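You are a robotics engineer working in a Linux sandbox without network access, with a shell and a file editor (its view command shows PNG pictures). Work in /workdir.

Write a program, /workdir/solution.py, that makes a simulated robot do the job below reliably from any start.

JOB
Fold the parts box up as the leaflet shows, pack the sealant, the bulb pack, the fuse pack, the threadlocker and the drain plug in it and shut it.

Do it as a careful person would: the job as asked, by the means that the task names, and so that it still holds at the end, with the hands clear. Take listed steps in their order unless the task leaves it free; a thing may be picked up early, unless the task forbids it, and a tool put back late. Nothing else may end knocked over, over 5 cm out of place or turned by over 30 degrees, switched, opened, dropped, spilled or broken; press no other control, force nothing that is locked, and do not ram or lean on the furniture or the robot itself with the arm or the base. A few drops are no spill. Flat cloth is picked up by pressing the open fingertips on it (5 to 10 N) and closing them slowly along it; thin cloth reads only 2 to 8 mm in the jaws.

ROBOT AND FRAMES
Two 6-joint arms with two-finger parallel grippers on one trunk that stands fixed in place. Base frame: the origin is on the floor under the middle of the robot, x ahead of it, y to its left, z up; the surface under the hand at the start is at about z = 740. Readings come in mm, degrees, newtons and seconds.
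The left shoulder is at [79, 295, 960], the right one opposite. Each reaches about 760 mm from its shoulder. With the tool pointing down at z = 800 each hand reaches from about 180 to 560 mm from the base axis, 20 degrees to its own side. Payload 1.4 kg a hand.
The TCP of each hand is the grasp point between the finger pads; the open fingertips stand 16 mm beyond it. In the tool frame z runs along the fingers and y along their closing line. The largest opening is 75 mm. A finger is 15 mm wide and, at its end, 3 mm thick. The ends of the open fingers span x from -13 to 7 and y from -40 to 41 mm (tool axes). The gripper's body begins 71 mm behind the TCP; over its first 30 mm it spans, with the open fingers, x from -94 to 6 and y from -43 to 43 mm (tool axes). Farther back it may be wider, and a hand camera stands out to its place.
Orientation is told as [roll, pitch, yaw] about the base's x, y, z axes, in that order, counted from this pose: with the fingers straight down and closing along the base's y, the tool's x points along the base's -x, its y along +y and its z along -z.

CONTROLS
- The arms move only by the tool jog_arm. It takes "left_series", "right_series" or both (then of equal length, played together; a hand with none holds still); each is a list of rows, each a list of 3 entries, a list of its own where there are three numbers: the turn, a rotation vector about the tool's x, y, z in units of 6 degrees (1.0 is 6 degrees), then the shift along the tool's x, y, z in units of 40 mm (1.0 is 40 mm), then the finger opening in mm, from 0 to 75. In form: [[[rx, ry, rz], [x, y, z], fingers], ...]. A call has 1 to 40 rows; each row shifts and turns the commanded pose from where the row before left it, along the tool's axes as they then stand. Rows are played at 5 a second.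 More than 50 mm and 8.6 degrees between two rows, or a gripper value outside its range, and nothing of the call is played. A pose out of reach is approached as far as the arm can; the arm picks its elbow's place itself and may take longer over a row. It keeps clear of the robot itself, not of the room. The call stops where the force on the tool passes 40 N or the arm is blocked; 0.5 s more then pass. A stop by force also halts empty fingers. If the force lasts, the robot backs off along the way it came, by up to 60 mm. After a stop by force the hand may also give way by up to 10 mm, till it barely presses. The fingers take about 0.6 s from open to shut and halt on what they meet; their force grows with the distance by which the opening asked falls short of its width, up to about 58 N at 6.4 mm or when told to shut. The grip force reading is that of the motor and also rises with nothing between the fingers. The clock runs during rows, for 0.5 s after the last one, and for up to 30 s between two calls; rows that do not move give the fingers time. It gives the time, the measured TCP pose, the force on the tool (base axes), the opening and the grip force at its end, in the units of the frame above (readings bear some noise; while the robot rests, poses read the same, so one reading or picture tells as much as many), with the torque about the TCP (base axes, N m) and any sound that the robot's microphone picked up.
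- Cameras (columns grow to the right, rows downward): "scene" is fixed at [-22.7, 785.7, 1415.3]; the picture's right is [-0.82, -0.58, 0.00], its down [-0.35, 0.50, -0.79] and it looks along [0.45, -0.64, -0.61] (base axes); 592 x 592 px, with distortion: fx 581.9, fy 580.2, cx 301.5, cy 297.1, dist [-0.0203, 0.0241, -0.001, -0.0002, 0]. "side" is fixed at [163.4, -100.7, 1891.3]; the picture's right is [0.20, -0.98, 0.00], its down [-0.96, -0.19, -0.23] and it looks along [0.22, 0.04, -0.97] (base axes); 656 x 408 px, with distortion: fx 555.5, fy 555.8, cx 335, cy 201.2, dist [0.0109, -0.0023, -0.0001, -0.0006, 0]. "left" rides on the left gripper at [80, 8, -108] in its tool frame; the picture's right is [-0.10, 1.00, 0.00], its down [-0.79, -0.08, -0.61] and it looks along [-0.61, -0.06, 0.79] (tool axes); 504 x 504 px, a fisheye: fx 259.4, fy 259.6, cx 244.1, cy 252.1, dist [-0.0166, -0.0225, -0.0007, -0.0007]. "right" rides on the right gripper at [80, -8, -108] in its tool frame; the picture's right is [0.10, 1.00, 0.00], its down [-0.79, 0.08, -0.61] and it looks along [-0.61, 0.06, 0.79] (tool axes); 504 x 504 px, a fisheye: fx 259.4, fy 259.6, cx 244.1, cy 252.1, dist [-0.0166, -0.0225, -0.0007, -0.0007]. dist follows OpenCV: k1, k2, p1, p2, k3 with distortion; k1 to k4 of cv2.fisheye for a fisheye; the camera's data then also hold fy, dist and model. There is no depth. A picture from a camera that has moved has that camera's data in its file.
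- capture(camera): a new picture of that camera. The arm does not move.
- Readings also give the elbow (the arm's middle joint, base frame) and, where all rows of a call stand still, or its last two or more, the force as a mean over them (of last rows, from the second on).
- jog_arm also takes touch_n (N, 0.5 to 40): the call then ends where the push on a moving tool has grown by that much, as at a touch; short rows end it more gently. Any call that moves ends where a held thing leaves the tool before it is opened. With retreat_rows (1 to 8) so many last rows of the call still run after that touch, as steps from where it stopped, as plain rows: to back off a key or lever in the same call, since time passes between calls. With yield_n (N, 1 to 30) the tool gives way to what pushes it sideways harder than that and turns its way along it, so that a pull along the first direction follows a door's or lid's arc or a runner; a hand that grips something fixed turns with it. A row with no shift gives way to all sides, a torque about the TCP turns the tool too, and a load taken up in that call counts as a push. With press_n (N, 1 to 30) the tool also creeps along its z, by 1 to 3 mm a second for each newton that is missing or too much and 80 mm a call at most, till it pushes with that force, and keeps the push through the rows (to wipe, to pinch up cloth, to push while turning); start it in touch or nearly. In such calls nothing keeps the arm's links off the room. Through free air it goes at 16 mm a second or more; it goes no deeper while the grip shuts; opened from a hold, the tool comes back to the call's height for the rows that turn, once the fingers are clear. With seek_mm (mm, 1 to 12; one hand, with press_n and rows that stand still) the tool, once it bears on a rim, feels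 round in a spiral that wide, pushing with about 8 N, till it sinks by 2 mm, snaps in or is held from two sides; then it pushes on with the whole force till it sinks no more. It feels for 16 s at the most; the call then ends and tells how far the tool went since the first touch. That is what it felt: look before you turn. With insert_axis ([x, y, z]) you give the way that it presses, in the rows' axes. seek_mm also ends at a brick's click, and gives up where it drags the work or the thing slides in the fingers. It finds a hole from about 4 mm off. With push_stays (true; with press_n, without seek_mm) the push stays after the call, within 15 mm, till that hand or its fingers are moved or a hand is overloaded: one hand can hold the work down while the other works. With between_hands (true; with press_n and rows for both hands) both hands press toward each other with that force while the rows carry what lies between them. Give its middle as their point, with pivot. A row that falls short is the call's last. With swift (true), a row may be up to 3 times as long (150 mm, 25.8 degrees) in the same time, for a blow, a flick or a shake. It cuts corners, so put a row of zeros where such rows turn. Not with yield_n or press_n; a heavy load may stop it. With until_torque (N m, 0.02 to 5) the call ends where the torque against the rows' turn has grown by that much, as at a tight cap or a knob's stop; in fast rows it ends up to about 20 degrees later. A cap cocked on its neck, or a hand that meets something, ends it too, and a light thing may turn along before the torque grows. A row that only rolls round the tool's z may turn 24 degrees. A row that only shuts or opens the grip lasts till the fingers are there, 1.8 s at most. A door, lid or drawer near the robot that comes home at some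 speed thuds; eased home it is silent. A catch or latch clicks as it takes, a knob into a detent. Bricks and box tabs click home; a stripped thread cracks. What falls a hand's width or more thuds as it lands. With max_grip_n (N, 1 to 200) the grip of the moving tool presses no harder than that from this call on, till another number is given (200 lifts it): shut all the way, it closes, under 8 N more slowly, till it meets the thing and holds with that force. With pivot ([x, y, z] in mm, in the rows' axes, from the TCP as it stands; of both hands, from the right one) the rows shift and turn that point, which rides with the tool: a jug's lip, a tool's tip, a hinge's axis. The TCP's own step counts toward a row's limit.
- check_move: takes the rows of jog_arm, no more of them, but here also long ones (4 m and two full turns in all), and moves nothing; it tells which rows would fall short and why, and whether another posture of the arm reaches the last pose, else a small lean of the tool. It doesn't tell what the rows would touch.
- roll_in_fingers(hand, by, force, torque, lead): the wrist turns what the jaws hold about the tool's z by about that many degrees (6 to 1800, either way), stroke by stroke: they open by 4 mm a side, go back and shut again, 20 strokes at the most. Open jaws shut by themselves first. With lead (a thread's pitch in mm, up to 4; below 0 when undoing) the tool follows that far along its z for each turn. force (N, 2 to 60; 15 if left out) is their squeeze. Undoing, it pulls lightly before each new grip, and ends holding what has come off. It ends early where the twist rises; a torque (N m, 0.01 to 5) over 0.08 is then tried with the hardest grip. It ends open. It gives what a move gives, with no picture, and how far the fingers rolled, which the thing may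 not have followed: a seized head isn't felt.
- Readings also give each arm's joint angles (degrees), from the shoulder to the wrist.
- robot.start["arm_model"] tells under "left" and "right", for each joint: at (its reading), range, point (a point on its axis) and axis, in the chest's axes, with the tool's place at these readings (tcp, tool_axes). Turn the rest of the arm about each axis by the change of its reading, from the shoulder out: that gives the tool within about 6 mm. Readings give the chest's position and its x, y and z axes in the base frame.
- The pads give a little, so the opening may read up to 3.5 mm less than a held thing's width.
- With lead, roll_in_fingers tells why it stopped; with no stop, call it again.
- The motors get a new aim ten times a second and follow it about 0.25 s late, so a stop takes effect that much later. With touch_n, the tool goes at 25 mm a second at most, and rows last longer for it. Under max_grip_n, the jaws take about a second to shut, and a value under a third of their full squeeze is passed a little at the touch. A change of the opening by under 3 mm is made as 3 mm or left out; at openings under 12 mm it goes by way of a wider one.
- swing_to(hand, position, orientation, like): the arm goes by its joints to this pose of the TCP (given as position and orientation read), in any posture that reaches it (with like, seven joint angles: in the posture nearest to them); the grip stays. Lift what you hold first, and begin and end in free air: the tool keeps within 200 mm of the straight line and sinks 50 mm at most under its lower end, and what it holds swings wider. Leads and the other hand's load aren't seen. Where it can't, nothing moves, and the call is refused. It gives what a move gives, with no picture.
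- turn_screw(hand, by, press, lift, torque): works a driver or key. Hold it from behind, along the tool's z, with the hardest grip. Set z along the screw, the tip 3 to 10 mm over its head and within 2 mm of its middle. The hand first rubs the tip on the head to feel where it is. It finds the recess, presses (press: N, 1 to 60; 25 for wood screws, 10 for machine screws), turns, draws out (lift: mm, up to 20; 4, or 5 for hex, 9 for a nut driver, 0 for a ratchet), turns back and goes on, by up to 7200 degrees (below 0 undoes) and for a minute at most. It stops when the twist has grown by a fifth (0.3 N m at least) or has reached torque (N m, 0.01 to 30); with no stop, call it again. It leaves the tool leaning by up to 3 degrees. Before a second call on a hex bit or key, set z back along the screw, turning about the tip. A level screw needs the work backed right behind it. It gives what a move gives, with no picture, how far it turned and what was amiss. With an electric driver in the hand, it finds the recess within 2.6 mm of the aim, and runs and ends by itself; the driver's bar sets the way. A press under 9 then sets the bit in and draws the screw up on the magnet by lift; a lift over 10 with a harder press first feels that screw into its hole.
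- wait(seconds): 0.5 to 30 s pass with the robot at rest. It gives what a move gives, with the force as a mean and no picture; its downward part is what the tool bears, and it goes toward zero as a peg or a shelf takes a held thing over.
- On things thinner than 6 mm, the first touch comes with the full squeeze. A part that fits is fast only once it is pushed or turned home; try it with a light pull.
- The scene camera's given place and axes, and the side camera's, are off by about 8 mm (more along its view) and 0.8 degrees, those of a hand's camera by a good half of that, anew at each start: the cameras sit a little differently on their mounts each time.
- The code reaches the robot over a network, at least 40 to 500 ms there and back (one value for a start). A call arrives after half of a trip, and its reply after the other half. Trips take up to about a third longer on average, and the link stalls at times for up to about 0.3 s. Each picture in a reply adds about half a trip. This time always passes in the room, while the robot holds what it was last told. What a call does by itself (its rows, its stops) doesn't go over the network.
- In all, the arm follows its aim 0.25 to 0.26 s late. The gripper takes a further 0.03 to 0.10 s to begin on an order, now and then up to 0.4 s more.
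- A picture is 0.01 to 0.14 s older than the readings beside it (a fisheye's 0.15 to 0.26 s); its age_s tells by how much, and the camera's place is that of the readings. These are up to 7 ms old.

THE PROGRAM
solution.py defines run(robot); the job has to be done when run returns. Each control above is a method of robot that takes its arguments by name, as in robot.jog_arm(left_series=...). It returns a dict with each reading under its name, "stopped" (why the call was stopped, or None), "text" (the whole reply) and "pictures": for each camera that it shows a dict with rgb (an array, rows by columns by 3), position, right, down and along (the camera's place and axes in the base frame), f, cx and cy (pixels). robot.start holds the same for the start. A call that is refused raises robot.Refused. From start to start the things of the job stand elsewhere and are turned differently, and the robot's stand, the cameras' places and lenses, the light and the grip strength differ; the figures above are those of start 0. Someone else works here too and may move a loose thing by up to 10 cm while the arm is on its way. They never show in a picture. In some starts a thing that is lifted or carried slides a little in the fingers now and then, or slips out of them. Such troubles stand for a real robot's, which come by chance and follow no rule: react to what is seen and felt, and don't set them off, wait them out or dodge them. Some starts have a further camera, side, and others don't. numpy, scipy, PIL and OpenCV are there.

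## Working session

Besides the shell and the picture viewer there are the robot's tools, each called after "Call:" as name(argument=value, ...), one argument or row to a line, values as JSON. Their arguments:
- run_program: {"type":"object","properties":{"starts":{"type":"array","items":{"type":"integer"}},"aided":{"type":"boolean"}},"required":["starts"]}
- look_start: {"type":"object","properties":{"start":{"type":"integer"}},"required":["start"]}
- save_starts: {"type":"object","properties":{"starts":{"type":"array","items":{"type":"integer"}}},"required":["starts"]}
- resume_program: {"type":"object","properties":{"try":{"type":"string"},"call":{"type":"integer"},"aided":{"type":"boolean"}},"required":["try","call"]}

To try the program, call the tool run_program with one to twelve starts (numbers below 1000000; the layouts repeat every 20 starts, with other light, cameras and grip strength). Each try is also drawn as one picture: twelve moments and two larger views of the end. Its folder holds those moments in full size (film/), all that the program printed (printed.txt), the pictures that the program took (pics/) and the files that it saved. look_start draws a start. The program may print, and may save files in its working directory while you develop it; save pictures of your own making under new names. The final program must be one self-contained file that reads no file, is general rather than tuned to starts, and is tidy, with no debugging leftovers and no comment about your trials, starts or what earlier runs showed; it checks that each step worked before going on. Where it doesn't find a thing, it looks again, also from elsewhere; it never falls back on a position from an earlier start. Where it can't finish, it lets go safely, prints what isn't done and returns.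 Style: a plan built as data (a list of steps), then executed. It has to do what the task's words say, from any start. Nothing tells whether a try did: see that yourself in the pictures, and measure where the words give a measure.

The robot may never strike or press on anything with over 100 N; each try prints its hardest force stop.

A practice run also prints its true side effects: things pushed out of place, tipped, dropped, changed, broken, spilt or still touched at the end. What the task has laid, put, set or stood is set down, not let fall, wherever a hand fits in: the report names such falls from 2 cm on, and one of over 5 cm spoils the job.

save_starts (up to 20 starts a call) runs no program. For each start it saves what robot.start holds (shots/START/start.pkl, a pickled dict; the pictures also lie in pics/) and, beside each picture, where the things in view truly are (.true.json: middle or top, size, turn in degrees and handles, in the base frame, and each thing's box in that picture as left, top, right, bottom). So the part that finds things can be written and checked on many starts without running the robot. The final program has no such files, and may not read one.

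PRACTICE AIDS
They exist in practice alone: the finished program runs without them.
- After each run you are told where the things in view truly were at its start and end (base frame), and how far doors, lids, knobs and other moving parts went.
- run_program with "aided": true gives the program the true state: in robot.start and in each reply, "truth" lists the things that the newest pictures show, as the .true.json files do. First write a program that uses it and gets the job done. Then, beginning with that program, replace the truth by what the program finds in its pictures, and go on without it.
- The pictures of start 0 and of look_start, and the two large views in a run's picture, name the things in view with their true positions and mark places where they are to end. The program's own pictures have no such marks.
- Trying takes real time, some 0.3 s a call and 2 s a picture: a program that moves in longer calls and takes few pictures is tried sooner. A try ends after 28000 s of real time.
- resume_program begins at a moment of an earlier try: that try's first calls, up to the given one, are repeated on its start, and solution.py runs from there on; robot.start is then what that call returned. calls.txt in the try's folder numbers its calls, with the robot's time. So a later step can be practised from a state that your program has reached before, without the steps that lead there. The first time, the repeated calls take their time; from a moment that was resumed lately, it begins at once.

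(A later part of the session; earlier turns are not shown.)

View /workdir/v/m.png

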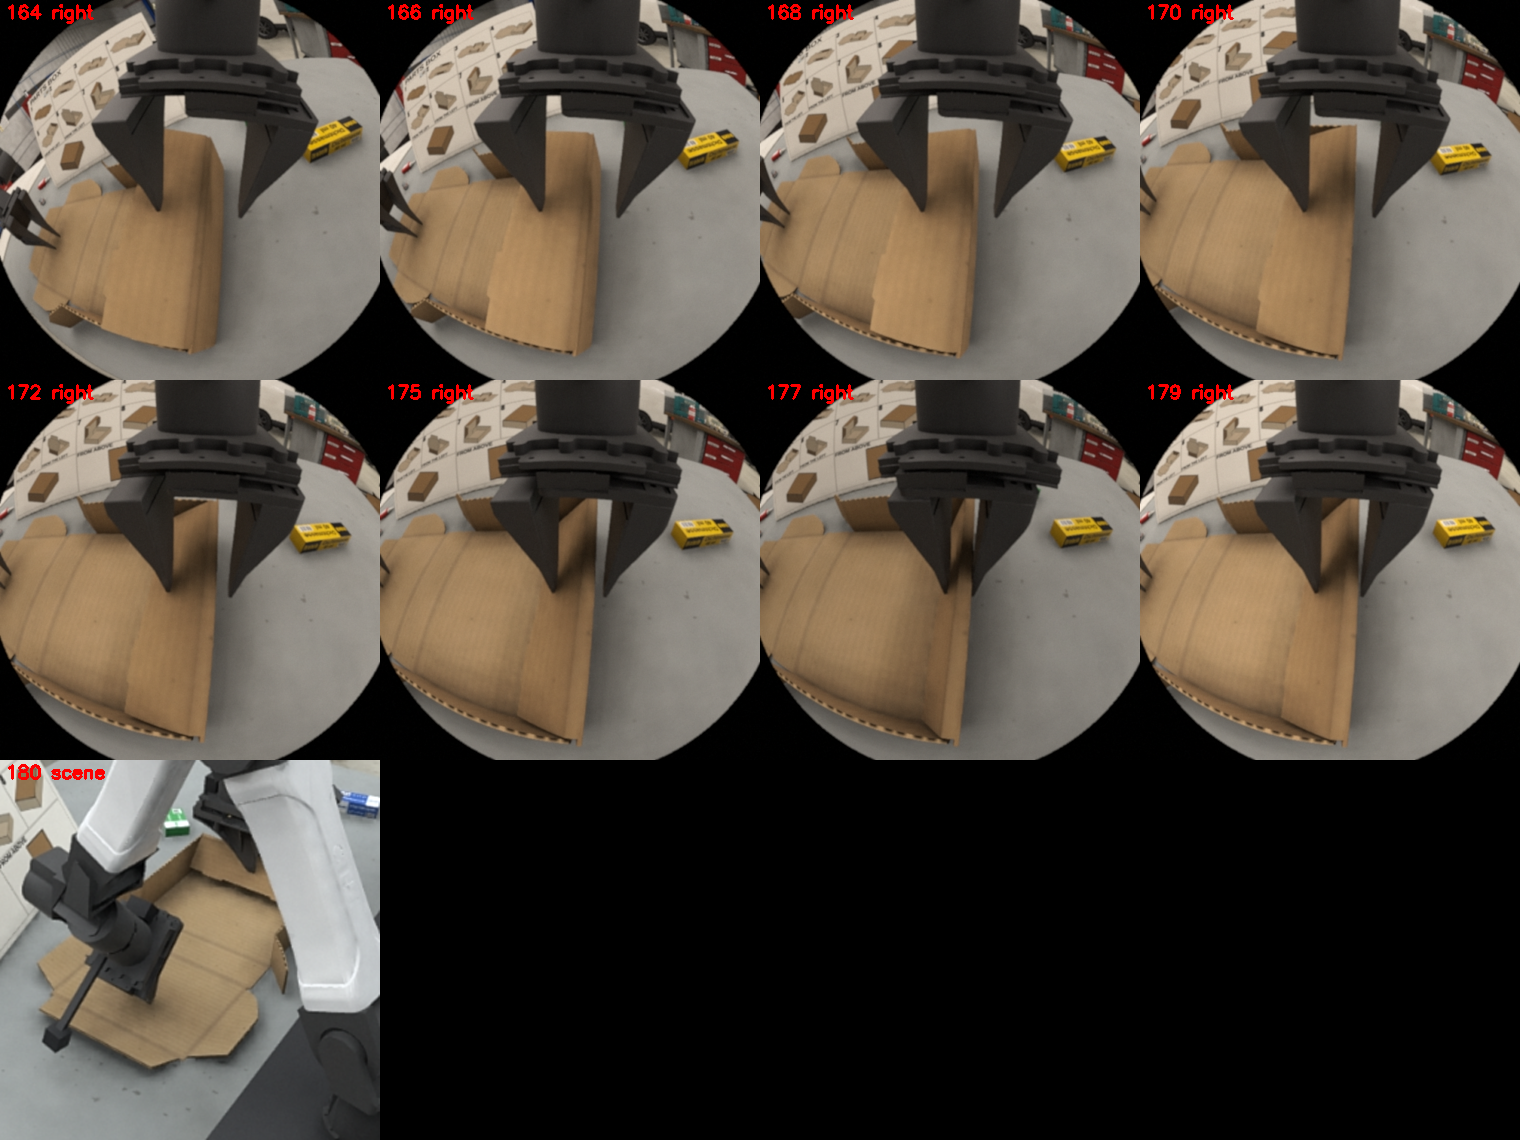

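```bash
cd /workdir; cat > solution.py <<'E'
import sys; sys.path.insert(0,'/workdir/dev')
from proto import *
def run(robot,pose=None):
    tap,b,f=resume(robot,'039',174);R,L=f.front,f.back
    def prongs(point, roll, opening, force=(0, 0), command=None):
        at = fingertip(1, opening)
        return f.way(hand_pose(point, 0, 0, roll, at), opening if command is None else command, (0, *force), at)
    try:
        b.move(R,prongs((0,-56,20),0,32,(-1,-3)),prongs((0,-55,12),0,32,(-1,-2)),step=4,still=1);f.peek(R)
        for g in (25,38,200):
            b.move(R,prongs((0,-70,14),0,13,(0,0),0),still=6,max_grip_n=g);f.peek(R,g)
        b.move(R,prongs((0,-63,16),0,30),still=3,max_grip_n=200);f.peek(R)
    except Trouble as e: print('TROUBLE',e)
    finally: tap.save()
E
cd dev; python3 dry.py
```

```text
-- 
  tight right run 12 {'box': (6, '')}
time 10.900000000000002
```

Call:
resume_program(
  try="039_start0",
  call=174,
  aided=true,
)

```text
start 0: the program ran to its end; ended at 413 s after 10 calls; force stops 0; side effects: kit box inner is still touched; kit box lid is still touched; picture: runs/040_start0/film.png
truly, at the start (base frame, mm): parts box middle [379.0, 64.0, 741.0], turned 3.0 degrees; sealant middle [486.0, -311.0, 751.0], turned 105.0 degrees; parts box inside top [379.0, 66.0, 743.0], turned 3.0 degrees; bulb pack middle [421.0, -202.0, 751.0], turned 12.0 degrees; fuse pack middle [570.0, -217.0, 749.0], turned -45.0 degrees; threadlocker middle [595.0, 478.0, 750.0], turned -70.0 degrees; drain plug middle [497.0, 384.0, 751.0], turned 11.0 degrees; parts box back wall middle [373.0, 172.0, 741.0], turned to -0.0 degrees (shut 90.0, open 0.0); parts box lid middle [367.0, 275.0, 741.0], turned to 0.0 degrees (shut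 90.0, open 0.0); parts box left lid wing middle [250.0, 272.0, 741.0], turned to 0.0 degrees (shut 90.0, open 0.0); parts box left back ear middle [245.0, 164.0, 741.0], turned to 0.0 degrees (shut 90.0, open 0.0); parts box lid flap middle [362.0, 373.0, 741.0], turned to 0.0 degrees (shut 90.0, open 0.0); parts box right lid wing middle [484.0, 285.0, 741.0], turned to 0.0 degrees (shut 90.0, open 0.0); parts box right back ear middle [501.0, 179.0, 741.0], turned to 0.0 degrees (shut 90.0, open 0.0); parts box left side middle [251.0, 57.0, 741.0], turned to 0.0 degrees (shut 90.0, open 0.0); parts box right side middle [507.0, 71.0, 741.0], turned to 0.0 degrees (shut 90.0, open 0.0)
truly, at the end (base frame, mm): parts box middle [374.0, -60.0, 742.0], turned 0.0 degrees; sealant middle [489.0, -300.0, 751.0], turned 107.0 degrees; parts box inside top [374.0, -59.0, 743.0], turned 0.0 degrees; bulb pack middle [341.0, -450.0, 751.0], turned 12.0 degrees; fuse pack middle [570.0, -217.0, 749.0], turned -45.0 degrees; threadlocker middle [595.0, 478.0, 750.0], turned -70.0 degrees; drain plug middle [497.0, 384.0, 751.0], turned 11.0 degrees; parts box inner wall middle [373.0, -125.0, 772.0], turned to 72.6 degrees (shut 90.0, open 0.0); parts box front wall middle [373.0, -143.0, 768.0], turned to 88.1 degrees (shut 90.0, open 0.0); parts box wall top middle [373.0, -140.0, 795.0], turned to 82.3 degrees (shut 90.0, open 0.0); parts box lid middle [375.0, 151.0, 741.0], turned to 0.0 degrees (shut 90.0, open 0.0); parts box right front ear middle [445.0, -139.0, 768.0], turned to 89.5 degrees (shut 90.0, open 0.0); parts box lid flap middle [375.0, 248.0, 749.0], turned to 18.6 degrees (shut 90.0, open 0.0); parts box left front ear middle [301.0, -139.0, 768.0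], turned to 89.5 degrees (shut 90.0, open 0.0); parts box left lid wing middle [258.0, 155.0, 748.0], turned to 17.7 degrees (shut 90.0, open 0.0); parts box right lid wing middle [491.0, 154.0, 747.0], turned to 16.8 degrees (shut 90.0, open 0.0)
truly, parts that move: parts box back wall turns from 90 (shut) to 0 (open) degrees: -0 at the start, -0.9 to -0 on the way, -0 at the end; parts box lid turns from 90 (shut) to 0 (open) degrees: 0 at the start, 0 to 0.7 on the way, 0 at the end; parts box left lid wing turns from 90 (shut) to 0 (open) degrees: 0 at the start, 0 to 17.7 on the way, 17.7 at the end; parts box left back ear turns from 90 (shut) to 0 (open) degrees: 0 at the start, 0 to 0 on the way, 0 at the end; parts box lid flap turns from 90 (shut) to 0 (open) degrees: 0 at the start, 0 to 18.7 on the way, 18.6 at the end; parts box right lid wing turns from 90 (shut) to 0 (open) degrees: 0 at the start, 0 to 16.8 on the way, 16.8 at the end; parts box right back ear turns from 90 (shut) to 0 (open) degrees: 0 at the start, 0 to 0 on the way, 0 at the end; parts box left side turns from 90 (shut) to 0 (open) degrees: 0 at the start, 0 to 91.9 on the way, 90.3 at the end
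  pk [  1.2 -68.9  20. ] [-2.1  0.7  5.2] 31.3 #176 {'IW': 47, 'FW': 88, 'WT': 97, 'flap': 19, 'FFE': 90, 'NFE': 90, 'NWi': 18, 'FS': 90} [374. -60.] 0
  pk 25 [  1.5 -74.1  18.9] [0.8 0.8 1. ] 20.5 #178 {'IW': 64, 'FWi': 17}
  pk 38 [  1.3 -74.1  19. ] [1.4 0.  2.1] 19.2 #180 {'IW': 70, 'WT': 92}
  pk 200 [  0.9 -74.2  20.3] [ 0.9 -0.2  2.2] 17.0 #182 {'IW': 81, 'WT': 84}
  pk [  0.7 -75.1  20.5] [3.3 1.7 1. ] 30.0 #184 {'IW': 73, 'WT': 82}
```

```bash
cd /workdir; python3 - <<'E'
s=open('src/p6_fold.py').read()
a=s.index("        self.bench.move(arm, held(75, 45)");b=s.index("    def roll_front")
s=s[:a]+'''        path = [held(wall, last - wall, force=(0, -3, -4)) for wall in np.linspace(80, 22, 8)]
        self.bench.move(arm, *path, step=8, still=10)
        self.peek(arm)
        self.bench.move(arm, held(35, 90), held(45, 64), step=10, rotation=7.5)
        self.bench.move(arm, held(45, 64, 22), held(45, 64, 22, 55), step=15, max_grip_n=200)

'''+s[b:]
a=s.index("        self.bench.move(arm, prongs((0, -73, 21)");b=s.index("    def peek")
s=s[:a]+'''        self.bench.move(arm, prongs((0, -73, 25), 0, 10, (0, 0), 0), still=6, max_grip_n=grip)
        self.peek(arm)

'''+s[b:]
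s=s.replace("(first, first + 25, 140), (rest, rest + 12, 90)","(first, max(140, first + 50)), (rest, 90)")
s=s.replace("np.linspace(first, 245, 11)[1:]","np.arange(245, first + 5, -17)[::-1]")
open('src/p6_fold.py','w').write(s)
E
cat > solution.py <<'E'
import sys; sys.path.insert(0,'/workdir/dev')
from proto import *
def run(robot,pose=None):
    tap,b,f=resume(robot,'036',137);R,L=f.front,f.back
    def prongs(point, roll, opening, force=(0, 0), command=None):
        at = fingertip(1, opening)
        return f.way(hand_pose(point, 0, 0, roll, at), opening if command is None else command, (0, *force), at)
    try:
        f.raise_front();f.see('f',FW=45,WT=12,IW=52)
        f.roll_front()
        b.move(R,prongs((0,-73,25),0,10,(0,0),0),still=6,max_grip_n=200);f.peek(R,'full')
        for r in (-6,-12):
            b.move(R,prongs((0,-73,24),r,10,(0,-5),0),still=3);f.peek(R,r)
        b.move(R,prongs((0,-63,25),0,30),still=3);f.peek(R)
    except Trouble as e: print('TROUBLE',e)
    finally: tap.save()
E
cd dev; python3 dry.py
```

```text
-- 
  tight right track 435 {'box': (4, '')}
  tight right roll_front 680 {'box': (1, '')}
  tight right run 11 {'box': (1, '')}
  tight right run 13 {'box': (3, '')}
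  tight right run 14 {'box': (1, '')}
time 60.79999999999999
```

Call:
resume_program(
  try="036_start0",
  call=137,
  aided=true,
)

```text
start 0: the program ran to its end; ended at 420 s after 48 calls; force stops 0; side effects: kit box front is still touched; kit box inner is still touched; kit box lid is still touched; picture: runs/041_start0/film.png
truly, at the start (base frame, mm): parts box middle [379.0, 64.0, 741.0], turned 3.0 degrees; sealant middle [486.0, -311.0, 751.0], turned 105.0 degrees; parts box inside top [379.0, 66.0, 743.0], turned 3.0 degrees; bulb pack middle [421.0, -202.0, 751.0], turned 12.0 degrees; fuse pack middle [570.0, -217.0, 749.0], turned -45.0 degrees; threadlocker middle [595.0, 478.0, 750.0], turned -70.0 degrees; drain plug middle [497.0, 384.0, 751.0], turned 11.0 degrees; parts box back wall middle [373.0, 172.0, 741.0], turned to -0.0 degrees (shut 90.0, open 0.0); parts box lid middle [367.0, 275.0, 741.0], turned to 0.0 degrees (shut 90.0, open 0.0); parts box left lid wing middle [250.0, 272.0, 741.0], turned to 0.0 degrees (shut 90.0, open 0.0); parts box left back ear middle [245.0, 164.0, 741.0], turned to 0.0 degrees (shut 90.0, open 0.0); parts box lid flap middle [362.0, 373.0, 741.0], turned to 0.0 degrees (shut 90.0, open 0.0); parts box right lid wing middle [484.0, 285.0, 741.0], turned to 0.0 degrees (shut 90.0, open 0.0); parts box right back ear middle [501.0, 179.0, 741.0], turned to 0.0 degrees (shut 90.0, open 0.0); parts box left side middle [251.0, 57.0, 741.0], turned to 0.0 degrees (shut 90.0, open 0.0); parts box right side middle [507.0, 71.0, 741.0], turned to 0.0 degrees (shut 90.0, open 0.0)
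truly, at the end (base frame, mm): parts box middle [374.0, -61.0, 742.0], turned 0.0 degrees; sealant middle [489.0, -300.0, 751.0], turned 107.0 degrees; parts box inside top [374.0, -59.0, 743.0], turned 0.0 degrees; bulb pack middle [341.0, -450.0, 751.0], turned 12.0 degrees; fuse pack middle [570.0, -217.0, 749.0], turned -45.0 degrees; threadlocker middle [595.0, 478.0, 750.0], turned -70.0 degrees; drain plug middle [497.0, 384.0, 751.0], turned 11.0 degrees; parts box inner wall middle [373.0, -126.0, 781.0], turned to 127.5 degrees (shut 90.0, open 0.0); parts box wall top middle [373.0, -143.0, 798.0], turned to 15.8 degrees (shut 90.0, open 0.0); parts box front wall middle [373.0, -143.0, 768.0], turned to 88.1 degrees (shut 90.0, open 0.0); parts box lid middle [375.0, 151.0, 741.0], turned to 0.0 degrees (shut 90.0, open 0.0); parts box lid flap middle [375.0, 248.0, 749.0], turned to 18.6 degrees (shut 90.0, open 0.0); parts box right front ear middle [445.0, -139.0, 767.0], turned to 89.6 degrees (shut 90.0, open 0.0); parts box left front ear middle [302.0, -139.0, 767.0], turned to 89.6 degrees (shut 90.0, open 0.0); parts box left lid wing middle [258.0, 155.0, 748.0], turned to 17.7 degrees (shut 90.0, open 0.0); parts box right lid wing middle [491.0, 153.0, 747.0], turned to 16.8 degrees (shut 90.0, open 0.0)
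truly, parts that move: parts box back wall turns from 90 (shut) to 0 (open) degrees: -0 at the start, -0.9 to -0 on the way, -0 at the end; parts box lid turns from 90 (shut) to 0 (open) degrees: 0 at the start, 0 to 0.7 on the way, 0 at the end; parts box left lid wing turns from 90 (shut) to 0 (open) degrees: 0 at the start, 0 to 17.7 on the way, 17.7 at the end; parts box left back ear turns from 90 (shut) to 0 (open) degrees: 0 at the start, 0 to 0 on the way, 0 at the end; parts box lid flap turns from 90 (shut) to 0 (open) degrees: 0 at the start, 0 to 18.7 on the way, 18.6 at the end; parts box right lid wing turns from 90 (shut) to 0 (open) degrees: 0 at the start, 0 to 16.8 on the way, 16.8 at the end; parts box right back ear turns from 90 (shut) to 0 (open) degrees: 0 at the start, 0 to 0 on the way, 0 at the end; parts box left side turns from 90 (shut) to 0 (open) degrees: 0 at the start, 0 to 91.9 on the way, 90.3 at the end
  pk [  -1.  -160.2   29. ] [-2.1  2.8  1. ] 2.2 #142 {'IW': 25, 'WT': 14, 'flap': 19, 'FW': 4, 'NFE': 86, 'NWi': 18, 'FFE': 86, 'FWi': 17} [374. -60.] 0
  pk [  0.6 -55.6  77.5] [-2.8 -6.9  3.2] 2.2 #144 {'IW': 31, 'WT': 20, 'FW': 90, 'NFE': 90, 'FFE': 90, 'NS': 90}
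  pk [  1.4 -57.7  77.5] [0.4 1.4 5.1] 2.2 #148 {}
  pk [   0.  -117.7   39.2] [-0.8  2.9  3.5] 2.2 #150 {'IW': 104, 'FW': 18, 'NFE': 87, 'FFE': 87}
#153 {'IW': 57, 'WT': 10, 'FW': 41} [374. -61.] 0
  pk 126 2.9 [  -1.9 -116.3   60.7] [ 3.8  0.1 -2.2] 60.2 #158 {'IW': 62, 'FW': 56}
  pk 143 2.0 [  0.4 -94.1  63.7] [ 0.9 -0.6 -1.4] 60.2 #160 {'IW': 66, 'WT': 11, 'FW': 67, 'FFE': 88, 'NFE': 88}
  pk 160 0.5 [  0.2 -76.5  62.2] [-1.3 -1.4  0.8] 57.0 #163 {'IW': 74, 'WT': 13, 'FW': 74}
  pk 177 1.4 [  0.  -75.4  56.9] [-2.9 -2.   1.1] 54.0 #165 {'IW': 85, 'WT': 14, 'FW': 73}
  pk 194 2.3 [  0.3 -75.5  50.8] [-4.3 -2.   1.3] 51.0 #167 {'IW': 95, 'WT': 16, 'FW': 72}
  pk 211 3.6 [  0.4 -76.6  47.2] [-4.4 -2.2  2.2] 48.3 #169 {'IW': 102, 'WT': 18, 'FW': 70}
  pk 228 10.3 [  0.3 -77.2  46.3] [-1.7 -2.4 11.1] 42.1 #172 {'IW': 104, 'FW': 72, 'NFE': 91}
  pk 245 15.5 [  0.7 -77.5  44.4] [-0.5 -0.4 25.7] 35.4 #175 {'IW': 108, 'WT': 14, 'FW': 76, 'FFE': 93, 'NFE': 93}
  pk [  1.1 -78.1  46.7] [ 0.6 -0.9 10.2] 24.3 #177 {'WT': 11, 'IW': 114, 'FW': 81, 'FFE': 89, 'NFE': 95}
  pk full [  1.  -76.8  47.3] [-2.1 -1.1  8.1] 8.6 #179 {'WT': 9, 'IW': 141, 'FW': 90, 'NFE': 90}
  pk -6 [  0.7 -76.6  46.2] [-2.8 -2.3 16.4] 8.6 #181 {'WT': 16, 'IW': 139}
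  pk -12 [  0.8 -77.   46.6] [-3.  -2.2 15.3] 8.9 #183 {'WT': 21, 'IW': 138}
  pk [  1.5 -70.   25.2] [ 3.5  2.7 -0.3] 30.0 #185 {'IW': 128, 'WT': 16, 'FW': 88}
```

```bash
cd /workdir; python3 - <<'E'
s=open('src/p6_fold.py').read()
a=s.index("        def pushing(facing)");b=s.index("        rest = self.box.angles[\"front wall\"]")
s=s[:a]+'''        def pushing(facing):
            wall = np.interp(facing, (first, max(160, first + 50)), (rest, 91))
            roll, inward, down = (np.interp(facing, (140, 160, 180, 215, 245), values) for values in (
                (45, 42, 28, 5, 0), (3, 5, 5, 4, 2), (1, 2, 3, 4, 3)))
            point = self.on_inner_wall(wall, facing - wall, along + np.interp(facing, (200, 245), (0, 6)))
            outside = -83.5 - 48 * cos_sin(wall)[0] - 20 * (facing < 135)
            return prongs(point, roll, (point[1] - outside) / cos_sin(roll)[0], (inward, -down))

'''+s[b:]
s=s.replace("prongs(touch + vec(0, -45, 25), 45, 60)","prongs(touch + vec(0, -45, 25), 45, 50)").replace("prongs(touch + vec(0, -14, 2), 45, 60)","prongs(touch + vec(0, -14, 2), 45, 50)")
s=s.replace("prongs((0, -73, 25), 0, 10","prongs((0, -73, 22), 0, 10")
s=s.replace("top = np.interp(curl, (0, 40, 115, 180), (0, 10, 20, 90))","top = np.interp(curl, (0, 40, 150, 180), (0, 10, 20, 65))")
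open('src/p6_fold.py','w').write(s)
E
sed -i "s/'036',137/'041',152/; /raise_front/d; s/-73,25/-73,22/; s/-73,24/-73,21/" solution.py
cd dev; python3 dry.py
```

```text
-- 
  tight right track 435 {'box': (5, '')}
  tight right roll_front 682 {'box': (0, '')}
  tight right run 10 {'box': (0, '')}
  tight right run 12 {'box': (4, '')}
  tight right run 13 {'box': (3, '')}
time 32.1
```

Call:
resume_program(
  try="041_start0",
  call=152,
  aided=true,
)

```text
start 0: the program ran to its end; ended at 419 s after 29 calls; force stops 0; side effects: kit box inner is still touched; kit box lid is still touched; picture: runs/042_start0/film.png
truly, at the start (base frame, mm): parts box middle [379.0, 64.0, 741.0], turned 3.0 degrees; sealant middle [486.0, -311.0, 751.0], turned 105.0 degrees; parts box inside top [379.0, 66.0, 743.0], turned 3.0 degrees; bulb pack middle [421.0, -202.0, 751.0], turned 12.0 degrees; fuse pack middle [570.0, -217.0, 749.0], turned -45.0 degrees; threadlocker middle [595.0, 478.0, 750.0], turned -70.0 degrees; drain plug middle [497.0, 384.0, 751.0], turned 11.0 degrees; parts box back wall middle [373.0, 172.0, 741.0], turned to -0.0 degrees (shut 90.0, open 0.0); parts box lid middle [367.0, 275.0, 741.0], turned to 0.0 degrees (shut 90.0, open 0.0); parts box left lid wing middle [250.0, 272.0, 741.0], turned to 0.0 degrees (shut 90.0, open 0.0); parts box left back ear middle [245.0, 164.0, 741.0], turned to 0.0 degrees (shut 90.0, open 0.0); parts box lid flap middle [362.0, 373.0, 741.0], turned to 0.0 degrees (shut 90.0, open 0.0); parts box right lid wing middle [484.0, 285.0, 741.0], turned to 0.0 degrees (shut 90.0, open 0.0); parts box right back ear middle [501.0, 179.0, 741.0], turned to 0.0 degrees (shut 90.0,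 open 0.0); parts box left side middle [251.0, 57.0, 741.0], turned to 0.0 degrees (shut 90.0, open 0.0); parts box right side middle [507.0, 71.0, 741.0], turned to 0.0 degrees (shut 90.0, open 0.0)
truly, at the end (base frame, mm): parts box middle [374.0, -61.0, 742.0], turned 0.0 degrees; sealant middle [489.0, -300.0, 751.0], turned 107.0 degrees; parts box inside top [374.0, -59.0, 743.0], turned 0.0 degrees; bulb pack middle [341.0, -450.0, 751.0], turned 12.0 degrees; fuse pack middle [570.0, -217.0, 749.0], turned -45.0 degrees; threadlocker middle [595.0, 478.0, 750.0], turned -70.0 degrees; drain plug middle [497.0, 384.0, 751.0], turned 11.0 degrees; parts box inner wall middle [373.0, -125.0, 779.0], turned to 105.4 degrees (shut 90.0, open 0.0); parts box wall top middle [373.0, -143.0, 797.0], turned to 41.3 degrees (shut 90.0, open 0.0); parts box front wall middle [373.0, -144.0, 768.0], turned to 86.9 degrees (shut 90.0, open 0.0); parts box lid middle [375.0, 151.0, 741.0], turned to 0.1 degrees (shut 90.0, open 0.0); parts box lid flap middle [375.0, 248.0, 749.0], turned to 18.6 degrees (shut 90.0, open 0.0); parts box right front ear middle [445.0, -139.0, 768.0], turned to 89.5 degrees (shut 90.0, open 0.0); parts box left front ear middle [302.0, -139.0, 768.0], turned to 89.5 degrees (shut 90.0, open 0.0); parts box left lid wing middle [258.0, 155.0, 748.0], turned to 17.7 degrees (shut 90.0, open 0.0); parts box right lid wing middle [491.0, 153.0, 747.0], turned to 16.8 degrees (shut 90.0, open 0.0)
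truly, parts that move: parts box back wall turns from 90 (shut) to 0 (open) degrees: -0 at the start, -0.9 to -0 on the way, -0 at the end; parts box lid turns from 90 (shut) to 0 (open) degrees: 0 at the start, 0 to 0.9 on the way, 0.1 at the end; parts box left lid wing turns from 90 (shut) to 0 (open) degrees: 0 at the start, 0 to 17.7 on the way, 17.7 at the end; parts box left back ear turns from 90 (shut) to 0 (open) degrees: 0 at the start, 0 to 0 on the way, 0 at the end; parts box lid flap turns from 90 (shut) to 0 (open) degrees: 0 at the start, 0 to 18.7 on the way, 18.6 at the end; parts box right lid wing turns from 90 (shut) to 0 (open) degrees: 0 at the start, 0 to 16.8 on the way, 16.8 at the end; parts box right back ear turns from 90 (shut) to 0 (open) degrees: 0 at the start, 0 to 0 on the way, 0 at the end; parts box left side turns from 90 (shut) to 0 (open) degrees: 0 at the start, 0 to 91.9 on the way, 90.3 at the end
  pk 126 2.9 [  -2.2 -108.9   62.7] [ 2.9 -2.3  0.9] 50.2 #156 {'IW': 60, 'WT': 10, 'FW': 56, 'flap': 19, 'FFE': 88, 'NFE': 88, 'NWi': 18, 'FWi': 17} [374. -61.] 0
  pk 143 3.0 [ -0.9 -85.4  65.2] [ 3.7 -1.8 -0.9] 35.4 #158 {'FW': 70}
  pk 160 0.8 [ -0.5 -65.5  58.2] [ 0.2 -2.9  2.6] 45.9 #160 {'FW': 86, 'FFE': 89, 'NFE': 89}
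  pk 177 3.6 [  0.4 -61.2  54.5] [ 1.1 -1.7 -2. ] 42.9 #162 {'WT': 12, 'IW': 68, 'FW': 90}
  pk 194 3.4 [  0.5 -61.9  49.7] [-4.2 -1.8  1.4] 38.9 #164 {'WT': 14, 'IW': 80}
  pk 211 3.6 [  1.  -64.   45.4] [-5.3 -3.8  2.9] 32.9 #166 {'WT': 17, 'IW': 94}
  pk 228 2.5 [  2.  -66.6  34.9] [-1.5 -1.5  5.1] 29.4 #169 {'WT': 19, 'IW': 113}
  pk 245 2.4 [  1.8 -71.2  28.3] [ 0.8 -1.6  5.1] 22.1 #171 {'IW': 131}
  pk [  2.  -75.9  28.4] [0.  0.9 1.1] 14.0 #173 {'WT': 31, 'IW': 133}
  pk full [  1.9 -77.9  28.1] [3.1 2.8 0.4] 8.9 #175 {'WT': 52, 'IW': 125}
  pk -6 [  1.6 -77.5  27. ] [-5.  -4.4  6.9] 8.6 #177 {'WT': 57, 'IW': 122}
  pk -12 [  1.6 -76.8  33.2] [-4.3 -6.6 10.5] 9.7 #179 {'WT': 59, 'IW': 121}
  pk [  1.6 -71.1  24.8] [ 3.8  3.5 -0.9] 30.0 #181 {'IW': 105, 'WT': 41, 'FW': 87}
```

```bash
cd /workdir; cat > solution.py <<'E'
import sys; sys.path.insert(0,'/workdir/dev')
from proto import *
def run(robot,pose=None):
    tap,b,f=resume(robot,'042',170);R,L=f.front,f.back
    def prongs(point, roll, opening, force=(0, 0), command=None):
        at = fingertip(1, opening)
        return f.way(hand_pose(point, 0, 0, roll, at), opening if command is None else command, (0, *force), at)
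    try:
        for y,z,F in ((-65,26,(-7,-8)),(-69,24,(-12,-14)),(-72,22,(-16,-19)),(-73,21,(-20,-24))):
            b.move(R,prongs((0,y,z),-4,26,F),still=3,step=4);f.peek(R,F)
        b.move(R,prongs((0,-60,25),0,36),still=3);f.peek(R);f.see('f')
    except Trouble as e: print('TROUBLE',e)
    finally: tap.save()
E
cd dev; python3 dry.py
```

```text
-- 
  tight right run 10 {'box': (5, '')}
  tight right run 10 {'box': (3, '')}
  tight right run 10 {'box': (2, '')}
  tight right run 11 {'box': (3, '')}
time 10.9
```

Call:
resume_program(
  try="042_start0",
  call=170,
  aided=true,
)

```text
start 0: the program ran to its end; ended at 419 s after 11 calls; force stops 0; side effects: kit box front is still touched; kit box inner is still touched; kit box lid is still touched; picture: runs/043_start0/film.png
truly, at the start (base frame, mm): parts box middle [379.0, 64.0, 741.0], turned 3.0 degrees; sealant middle [486.0, -311.0, 751.0], turned 105.0 degrees; parts box inside top [379.0, 66.0, 743.0], turned 3.0 degrees; bulb pack middle [421.0, -202.0, 751.0], turned 12.0 degrees; fuse pack middle [570.0, -217.0, 749.0], turned -45.0 degrees; threadlocker middle [595.0, 478.0, 750.0], turned -70.0 degrees; drain plug middle [497.0, 384.0, 751.0], turned 11.0 degrees; parts box back wall middle [373.0, 172.0, 741.0], turned to -0.0 degrees (shut 90.0, open 0.0); parts box lid middle [367.0, 275.0, 741.0], turned to 0.0 degrees (shut 90.0, open 0.0); parts box left lid wing middle [250.0, 272.0, 741.0], turned to 0.0 degrees (shut 90.0, open 0.0); parts box left back ear middle [245.0, 164.0, 741.0], turned to 0.0 degrees (shut 90.0, open 0.0); parts box lid flap middle [362.0, 373.0, 741.0], turned to 0.0 degrees (shut 90.0, open 0.0); parts box right lid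 wing middle [484.0, 285.0, 741.0], turned to 0.0 degrees (shut 90.0, open 0.0); parts box right back ear middle [501.0, 179.0, 741.0], turned to 0.0 degrees (shut 90.0, open 0.0); parts box left side middle [251.0, 57.0, 741.0], turned to 0.0 degrees (shut 90.0, open 0.0); parts box right side middle [507.0, 71.0, 741.0], turned to 0.0 degrees (shut 90.0, open 0.0)
truly, at the end (base frame, mm): parts box middle [371.0, -69.0, 747.0], turned -1.0 degrees; sealant middle [489.0, -300.0, 751.0], turned 107.0 degrees; parts box inside top [371.0, -68.0, 749.0], turned -1.0 degrees; bulb pack middle [341.0, -450.0, 751.0], turned 12.0 degrees; fuse pack middle [570.0, -217.0, 749.0], turned -45.0 degrees; threadlocker middle [595.0, 478.0, 750.0], turned -70.0 degrees; drain plug middle [497.0, 384.0, 751.0], turned 11.0 degrees; parts box inner wall middle [371.0, -132.0, 789.0], turned to 105.1 degrees (shut 90.0, open 0.0); parts box front wall middle [370.0, -151.0, 778.0], turned to 86.5 degrees (shut 90.0, open 0.0); parts box wall top middle [370.0, -149.0, 807.0], turned to 39.7 degrees (shut 90.0, open 0.0); parts box lid middle [374.0, 142.0, 741.0], turned to 2.0 degrees (shut 90.0, open 0.0); parts box lid flap middle [375.0, 239.0, 749.0], turned to 18.6 degrees (shut 90.0, open 0.0); parts box right front ear middle [442.0, -147.0, 777.0], turned to 89.5 degrees (shut 90.0, open 0.0); parts box left front ear middle [299.0, -146.0, 777.0], turned to 89.5 degrees (shut 90.0, open 0.0); parts box left lid wing middle [258.0, 146.0, 748.0], turned to 17.7 degrees (shut 90.0, open 0.0); parts box right side middle [473.0, -69.0, 774.0], turned to 90.8 degrees (shut 90.0, open 0.0)
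truly, parts that move: parts box back wall turns from 90 (shut) to 0 (open) degrees: -0 at the start, -0 to -0 on the way, -0 at the end; parts box lid turns from 90 (shut) to 0 (open) degrees: 0 at the start, 0 to 2 on the way, 2 at the end; parts box left lid wing turns from 90 (shut) to 0 (open) degrees: 0 at the start, 0 to 17.7 on the way, 17.7 at the end; parts box left back ear turns from 90 (shut) to 0 (open) degrees: 0 at the start, 0 to 0 on the way, 0 at the end; parts box lid flap turns from 90 (shut) to 0 (open) degrees: 0 at the start, 0 to 18.6 on the way, 18.6 at the end; parts box right lid wing turns from 90 (shut) to 0 (open) degrees: 0 at the start, 0 to 16.8 on the way, 16.8 at the end; parts box right back ear turns from 90 (shut) to 0 (open) degrees: 0 at the start, 0 to 0 on the way, 0 at the end; parts box left side turns from 90 (shut) to 0 (open) degrees: 0 at the start, 0 to 0 on the way, 0 at the end
  pk (-7, -8) [  1.  -80.4  23.6] [-2.4  4.6  6.2] 25.7 #172 {'IW': 135, 'FW': 91, 'WT': 23, 'FFE': 90, 'flap': 19, 'NFE': 90, 'NWi': 18, 'FWi': 17} [374. -61.] 0
  pk (-12, -14) [ -0.4 -87.3  13.1] [ 0.  10.7  9.2] 25.9 #174 {'IW': 128, 'WT': 44}
  pk (-16, -19) [  -5.9 -100.2    0.8] [ 1.6 14.5 10.1] 26.2 #176 {'IW': 123, 'WT': 56}
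  pk (-20, -24) [  -7.8 -104.5   -0. ] [ 0.8 17.4 14. ] 26.2 #178 {'WT': 57}
  pk [ -1.7 -74.2  23. ] [-1.2  0.2  0.6] 36.5 #180 {'IW': 105, 'FW': 86, 'WT': 40, 'lid': 2, 'FS': 91}
#181 {} [371. -69.] -1
```

```bash
cd /workdir; cat > solution.py <<'E'
import sys; sys.path.insert(0,'/workdir/dev')
from proto import *
def run(robot,pose=None):
    tap,b,f=resume(robot,'042',174);R,L=f.front,f.back
    def twist(roll,M,down):
        T=about(vec(0,-83,53),X,roll)@hand_pose((0,-83,28),0,0,0,fingertip(-1,10))
        w=f.way(T,0,(0,0,-down))
        q=R.joints(w.pose);Jw=np.array([turn_of(forward(R.side,q+1e-3*e)[:3,:3]@forward(R.side,q)[:3,:3].T)/1e-3 for e in np.eye(6)])
        return w._replace(trim=np.degrees(Jw@vec(M,0,0)/JOINT_STIFFNESS))
    try:
        for roll,M in ((-3,-1.0),(-9,-1.6),(-15,-1.7),(-21,-1.8)):
            b.move(R,twist(roll,M,12),still=3,step=4,rotation=3);T=R.pose;f.peek(R,roll,round(math.degrees(math.asin(T[1,2]))),tap.log[-1][2]['right_moment'])
        b.move(R,twist(-12,0,0)._replace(opening=45),still=3);f.peek(R);f.see('f')
    except Trouble as e: print('TROUBLE',e)
    finally: tap.save()
E
cd dev; python3 dry.py
```

```text
-- Traceback (most recent call last):
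  File "/workdir/dev/dry.py", line 6, in <module>
    try: ns['run'](r,*([frame(None,(*map(float,a.split(',')),740))] if a else []))
         ~~~~~~~~~^^^^^^^^^^^^^^^^^^^^^^^^^^^^^^^^^^^^^^^^^^^^^^^^^^^^^^^^^^^^^^^^
  File "/workdir/solution.py", line 12, in run
    b.move(R,twist(roll,M,12),still=3,step=4,rotation=3);T=R.pose;f.peek(R,roll,round(math.degrees(math.asin(T[1,2]))),tap.log[-1][2]['right_moment'])
                                                                                                                       ~~~~~~~~~~~~~~^^^^^^^^^^^^^^^^
KeyError: 'right_moment'
```

```bash
cd /workdir; sed -i "s/\['right_moment'\]/.get('right_moment')/" solution.py; cd dev; python3 dry.py
```

```text
-- 
time 10.299999999999999
```

Call:
resume_program(
  try="042_start0",
  call=174,
  aided=true,
)

```text
start 0: the program ran to its end; ended at 423 s after 11 calls; force stops 0; side effects: kit box inner is still touched; kit box lid is still touched; picture: runs/044_start0/film.png
truly, at the start (base frame, mm): parts box middle [379.0, 64.0, 741.0], turned 3.0 degrees; sealant middle [486.0, -311.0, 751.0], turned 105.0 degrees; parts box inside top [379.0, 66.0, 743.0], turned 3.0 degrees; bulb pack middle [421.0, -202.0, 751.0], turned 12.0 degrees; fuse pack middle [570.0, -217.0, 749.0], turned -45.0 degrees; threadlocker middle [595.0, 478.0, 750.0], turned -70.0 degrees; drain plug middle [497.0, 384.0, 751.0], turned 11.0 degrees; parts box back wall middle [373.0, 172.0, 741.0], turned to -0.0 degrees (shut 90.0, open 0.0); parts box lid middle [367.0, 275.0, 741.0], turned to 0.0 degrees (shut 90.0, open 0.0); parts box left lid wing middle [250.0, 272.0, 741.0], turned to 0.0 degrees (shut 90.0, open 0.0); parts box left back ear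 middle [245.0, 164.0, 741.0], turned to 0.0 degrees (shut 90.0, open 0.0); parts box lid flap middle [362.0, 373.0, 741.0], turned to 0.0 degrees (shut 90.0, open 0.0); parts box right lid wing middle [484.0, 285.0, 741.0], turned to 0.0 degrees (shut 90.0, open 0.0); parts box right back ear middle [501.0, 179.0, 741.0], turned to 0.0 degrees (shut 90.0, open 0.0); parts box left side middle [251.0, 57.0, 741.0], turned to 0.0 degrees (shut 90.0, open 0.0); parts box right side middle [507.0, 71.0, 741.0], turned to 0.0 degrees (shut 90.0, open 0.0)
truly, at the end (base frame, mm): parts box middle [374.0, -60.0, 748.0], turned 0.0 degrees; sealant middle [489.0, -300.0, 751.0], turned 107.0 degrees; parts box inside top [374.0, -59.0, 750.0], turned 0.0 degrees; bulb pack middle [341.0, -450.0, 751.0], turned 12.0 degrees; fuse pack middle [570.0, -217.0, 749.0], turned -45.0 degrees; threadlocker middle [595.0, 478.0, 750.0], turned -70.0 degrees; drain plug middle [497.0, 384.0, 751.0], turned 11.0 degrees; parts box front wall middle [373.0, -141.0, 779.0], turned to 88.1 degrees (shut 90.0, open 0.0); parts box inner wall middle [373.0, -125.0, 787.0], turned to 109.1 degrees (shut 90.0, open 0.0); parts box wall top middle [373.0, -138.0, 808.0], turned to 44.9 degrees (shut 90.0, open 0.0); parts box lid middle [375.0, 151.0, 741.0], turned to 2.2 degrees (shut 90.0, open 0.0); parts box left front ear middle [302.0, -137.0, 779.0], turned to 89.5 degrees (shut 90.0, open 0.0); parts box lid flap middle [375.0, 248.0, 749.0], turned to 18.6 degrees (shut 90.0, open 0.0); parts box right front ear middle [445.0, -138.0, 779.0], turned to 89.5 degrees (shut 90.0, open 0.0); parts box left lid wing middle [258.0, 155.0, 748.0], turned to 17.7 degrees (shut 90.0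, open 0.0); parts box right lid wing middle [491.0, 153.0, 747.0], turned to 16.8 degrees (shut 90.0, open 0.0)
truly, parts that move: parts box back wall turns from 90 (shut) to 0 (open) degrees: -0 at the start, -0 to -0 on the way, -0 at the end; parts box lid turns from 90 (shut) to 0 (open) degrees: 0 at the start, 0 to 2.2 on the way, 2.2 at the end; parts box left lid wing turns from 90 (shut) to 0 (open) degrees: 0 at the start, 0 to 17.7 on the way, 17.7 at the end; parts box left back ear turns from 90 (shut) to 0 (open) degrees: 0 at the start, 0 to 0 on the way, 0 at the end; parts box lid flap turns from 90 (shut) to 0 (open) degrees: 0 at the start, 0 to 18.6 on the way, 18.6 at the end; parts box right lid wing turns from 90 (shut) to 0 (open) degrees: 0 at the start, 0 to 16.8 on the way, 16.8 at the end; parts box right back ear turns from 90 (shut) to 0 (open) degrees: 0 at the start, 0 to 0 on the way, 0 at the end; parts box left side turns from 90 (shut) to 0 (open) degrees: 0 at the start, 0 to 0 on the way, 0 at the end
  pk -3 -3 [0.61, -0.09, 0.0] [  1.3 -79.8  26.7] [-3.  -0.3 11.7] 8.4 #176 {'WT': 57, 'IW': 122, 'FW': 91, 'flap': 19, 'FFE': 90, 'NFE': 90, 'NWi': 18, 'FWi': 17} [374. -61.] 0
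  pk -9 -8 [1.42, -0.04, 0.01] [  0.3 -80.3  26.8] [-3.4 -2.2 11.8] 10.0 #178 {'WT': 59, 'IW': 120}
  pk -15 -13 [1.85, -0.05, 0.02] [  0.3 -81.6  26.8] [-1.2 -2.2 12.7] 12.4 #180 {}
  pk -21 -19 [1.96, 0.02, -0.03] [  0.5 -82.6  26.7] [-1.3 -3.1 12.9] 14.9 #182 {}
  pk [ -3.3 -77.1  23.8] [ 2.2  3.3 -1.4] 45.1 #184 {'FW': 88, 'IW': 109, 'WT': 45, 'lid': 2}
#185 {} [374. -60.] 0
```

```bash
cd /workdir/dev; cat kin.py | head -69; cat an2.py | head -30; python3 - <<'E'
import pickle,cv2,numpy as np
log=pickle.load(open('/workdir/runs/044_start0/log.pkl','rb'))
ims=[]
for i in (176,178,182):
    m=log[i][2]['pictures']['right']['rgb'][::-1,::-1,::-1][200:504,120:400];ims.append(cv2.resize(m,None,fx=1.85,fy=1.85,interpolation=cv2.INTER_CUBIC))
cv2.imwrite('/workdir/v/m.png',np.hstack(ims))
E
```

```text
import numpy as np, cv2
from scipy.spatial.transform import Rotation as Rot
R0=np.diag([-1.,1,-1])
SIDE={'left':1,'right':-1}
LIM=np.array([[-148,173],[-88,118],[2,175],[-88,88],[2,178],[-118,118.]])
L1,L2,ELB,L3,L4,OFF=264.,252.24,13.76,74.0,166.3,44.0
def rx(a): a=np.radians(a);c,s=np.cos(a),np.sin(a);return np.array([[1,0,0],[0,c,-s],[0,s,c]])
def ry(a): a=np.radians(a);c,s=np.cos(a),np.sin(a);return np.array([[c,0,s],[0,1,0],[-s,0,c]])
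def rz(a): a=np.radians(a);c,s=np.cos(a),np.sin(a);return np.array([[c,-s,0],[s,c,0],[0,0,1]])
def rmat(o): return rz(o[2])@ry(o[1])@rx(o[0])@R0
def rpy(R): return Rot.from_matrix(R@R0).as_euler('xyz',degrees=True)
def T_(R=np.eye(3),p=(0,0,0)):
    T=np.eye(4);T[:3,:3]=R;T[:3,3]=p;return T
def inv(T): return T_(T[:3,:3].T,-T[:3,:3].T@T[:3,3])
def app(T,P): return np.asarray(P,float)@T[:3,:3].T+T[:3,3]
def fk(h,q,all=False):
    s=SIDE[h]
    A=rz(-s*q[0]); p0=np.array([60,300.*s,960])+A@[20,0,0]
    p1=p0+A@ry(q[1])@[0,0,L1]
    p2=p1+A@ry(q[1]+q[2]-ELB)@[0,0,L2]
    B=A@ry(q[1]+q[2]+q[3])
    p3=p2+B@[0,0,L3]
    R=B@rx(-s*(q[4]-90))@rz(-s*q[5])
    T=T_(R,p3+R@[OFF,0,L4])
    return (T,[p0,p1,p2,p3],B) if all else T
def ik(h,T):
    s=SIDE[h];R=T[:3,:3]
    w=T[:3,3]-R@[OFF,0,L4]-[60,300.*s,960]
    psi=np.degrees(np.arctan2(w[1],w[0]))
    Rl=rz(-psi)@R; z=Rl[:,2]
    lat=np.degrees(np.arcsin(np.clip(z[1],-1,1)))
    pit=np.degrees(np.arctan2(z[0],z[2]))%360
    M=(ry(pit)@rx(-lat)).T@Rl
    roll=np.degrees(np.arctan2(M[1,0],M[0,0]))
    r=np.hypot(w[0],w[1])-20-L3*np.sin(np.radians(pit)); u=w[2]-L3*np.cos(np.radians(pit))
    c=(r*r+u*u-L1*L1-L2*L2)/(2*L1*L2)
    over=max(0,np.hypot(r,u)-L1-L2)
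    e=np.arccos(np.clip(c,-1,1))
    q2=np.degrees(np.arctan2(r,u)-np.arctan2(L2*np.sin(e),L1+L2*np.cos(e)))
    q3=np.degrees(e)+ELB
    q=np.array([-s*psi,q2,q3,pit-q2-q3,90+s*lat,-s*roll])
    m=min((q-LIM[:,0]).min(),(LIM[:,1]-q).min(),(q3-ELB-15)-over)
    return q,m
def qread(r,h):
    q=r[h+'_joint angles'];return np.array(q[:2]+q[3:],float)
def tread(r,h): return T_(rmat(r[h+'_orientation']),r[h+'_position'])
def camT(c): return T_(np.array([c['right'],c['down'],c['along']],float).T,c['position'])
def project(c,P):
    x,y,z=P[...,0],P[...,1],P[...,2];d=c['dist']
    if c['model']=='fisheye':
        r=np.hypot(x,y)+1e-9;t=np.arctan2(r,z);t2=t*t
        k=t*(1+t2*(d[0]+t2*(d[1]+t2*(d[2]+t2*d[3]))))/r
        u,v=x*k,y*k
    else:
        x,y=x/z,y/z;r2=x*x+y*y;k=1+r2*(d[0]+r2*(d[1]+r2*d[4]))
        u=x*k+2*d[2]*x*y+d[3]*(r2+2*x*x);v=y*k+d[2]*(r2+2*y*y)+2*d[3]*x*y
    return np.stack([c['f']*u+c['cx'],c['fy']*v+c['cy']],-1)
def rays(c,uv):
    uv=np.asarray(uv,float);u=(uv[...,0]-c['cx'])/c['f'];v=(uv[...,1]-c['cy'])/c['fy'];d=c['dist']
    if c['model']=='fisheye':
        r=np.hypot(u,v)+1e-9;t=r.copy()
        for _ in range(12):
            t2=t*t;t=np.minimum(r/(1+t2*(d[0]+t2*(d[1]+t2*(d[2]+t2*d[3])))),1.6)
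        return np.stack([u/r*np.sin(t),v/r*np.sin(t),np.cos(t)],-1)
    x,y=u,v
    for _ in range(6):
        r2=x*x+y*y;k=1+r2*(d[0]+r2*(d[1]+r2*d[4]))
        x,y=(u-2*d[2]*x*y-d[3]*(r2+2*x*x))/k,(v-d[2]*(r2+2*y*y)-2*d[3]*x*y)/k
    P=np.stack([x,y,np.ones_like(x)],-1);return P/np.linalg.norm(P,axis=-1,keepdims=True)
from an1 import *
from scipy.ndimage import map_coordinates,gaussian_filter
def mir(L): return L+[[(-a[0],a[1]),(-b[0],b[1])] for a,b in L]
CRE=mir([[(101.5,-75),(101.5,75)],[(97,140),(97,280)],[(108,78.2),(150,78.2)],[(108,-78.2),(150,-78.2)]])+[[(-95,y),(95,y)] for y in (81.6,134.6,287.6,-81.6)]
OUT=[[(154.8,-70),(154.8,70)],[(-154.8,70),(-154.8,-70)],[(80,332),(-80,332)],[(-90,-193),(-68,-193)],[(-30,-193),(30,-193)],[(68,-193),(90,-193)],[(141,205),(141,255)],[(-141,255),(-141,205)]]
def samp(L,d=4):
    Pp=[];N=[]
    for a,b in L:
        a,b=np.array(a,float),np.array(b,float);n=int(np.linalg.norm(b-a)/d)+1
        t=(b-a)/np.linalg.norm(b-a)
        for k in range(n): Pp.append([*(a+(b-a)*(k+.5)/n),1.3]);N.append([t[1],-t[0],0])
    return np.array(Pp),np.array(N)
def dT(x): return T_(Rot.from_rotvec(x[3:],degrees=True).as_matrix(),x[:3])
def fit(c,Tcb,wout=0.3):
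    im=c['rgb'].astype(np.float32);br=gaussian_filter((im[...,0]-im[...,2])/(im.sum(-1)+30),.7);lum=gaussian_filter(np.log(im.sum(-1)+30),.8)
    Pc,Nc=samp(CRE);Po,No=samp(OUT)
    for W in (16,10,6,4,3):
        s=np.arange(-W-4,W+4.01,.5);obs=[]
        for Pp,N,kind in((Pc,Nc,0),(Po,No,1)):
            Q=app(Tcb,Pp[:,None]+s[None,:,None]*N[:,None]);uv=project(c,Q)
            ok=(np.arctan2(np.hypot(Q[...,0],Q[...,1]),Q[...,2])<1.05).all(1)&(uv>2).all((1,2))&(uv<501).all((1,2))
            f=lambda a:map_coordinates(a,[uv[...,1],uv[...,0]],order=1)
            b,l=f(br),f(lum)
            if kind==0:
                sc=(l[:,:-16]+l[:,16:])/2-l[:,8:-8];ok&=(b>.08).all(1);th=.025
            else:
                sc=b[:,5:-11]-b[:,11:-5];ok&=(l>5.3).all(1);th=.04
            k=sc.argmax(1);ok&=(sc.max(1)>th)&(k>0)&(k<sc.shape[1]-1)
            i=np.where(ok)[0]
            obs.append((Pp[i],N[i],rays(c,uv[i,k[i]+8]),np.full(len(i),[1,wout][kind])))
```

View /workdir/v/m.png

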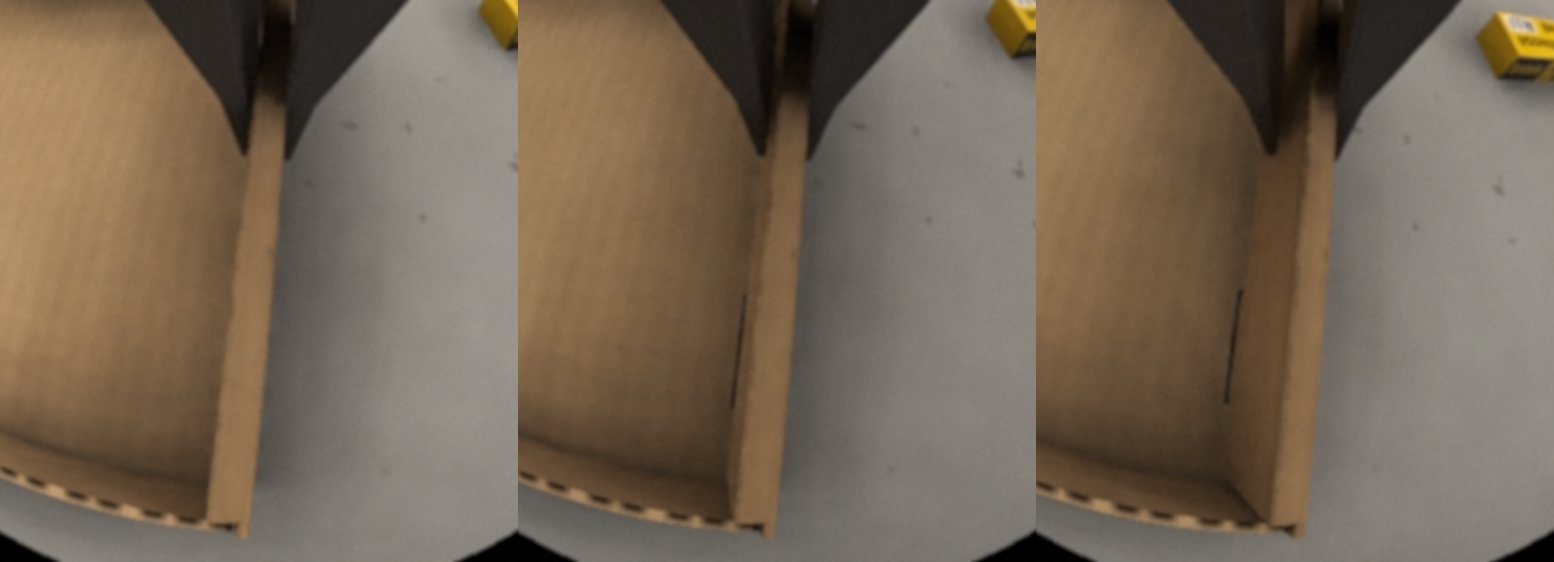

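```bash
cd /workdir; python3 - <<'E'
s=open('solution.py').read()
s=s.replace("((-3,-1.0),(-9,-1.6),(-15,-1.7),(-21,-1.8))","((2,0),(-3,-1.0),(-9,-1.6),(-15,-1.7))").replace("twist(roll,M,12)","twist(roll,M,31)")
s=s.replace("        b.move(R,twist(-12,0,0)","        for g in(35,22,14):\n            b.move(R,twist(-6,-g*.025,31),still=4,max_grip_n=g);f.peek(R,g)\n        b.move(R,twist(-6,0,0)")
open('solution.py','w').write(s)
E
cd dev; python3 dry.py
```

```text
-- 
  tight right run 12 {'box': (5, '')}
time 16.2
```

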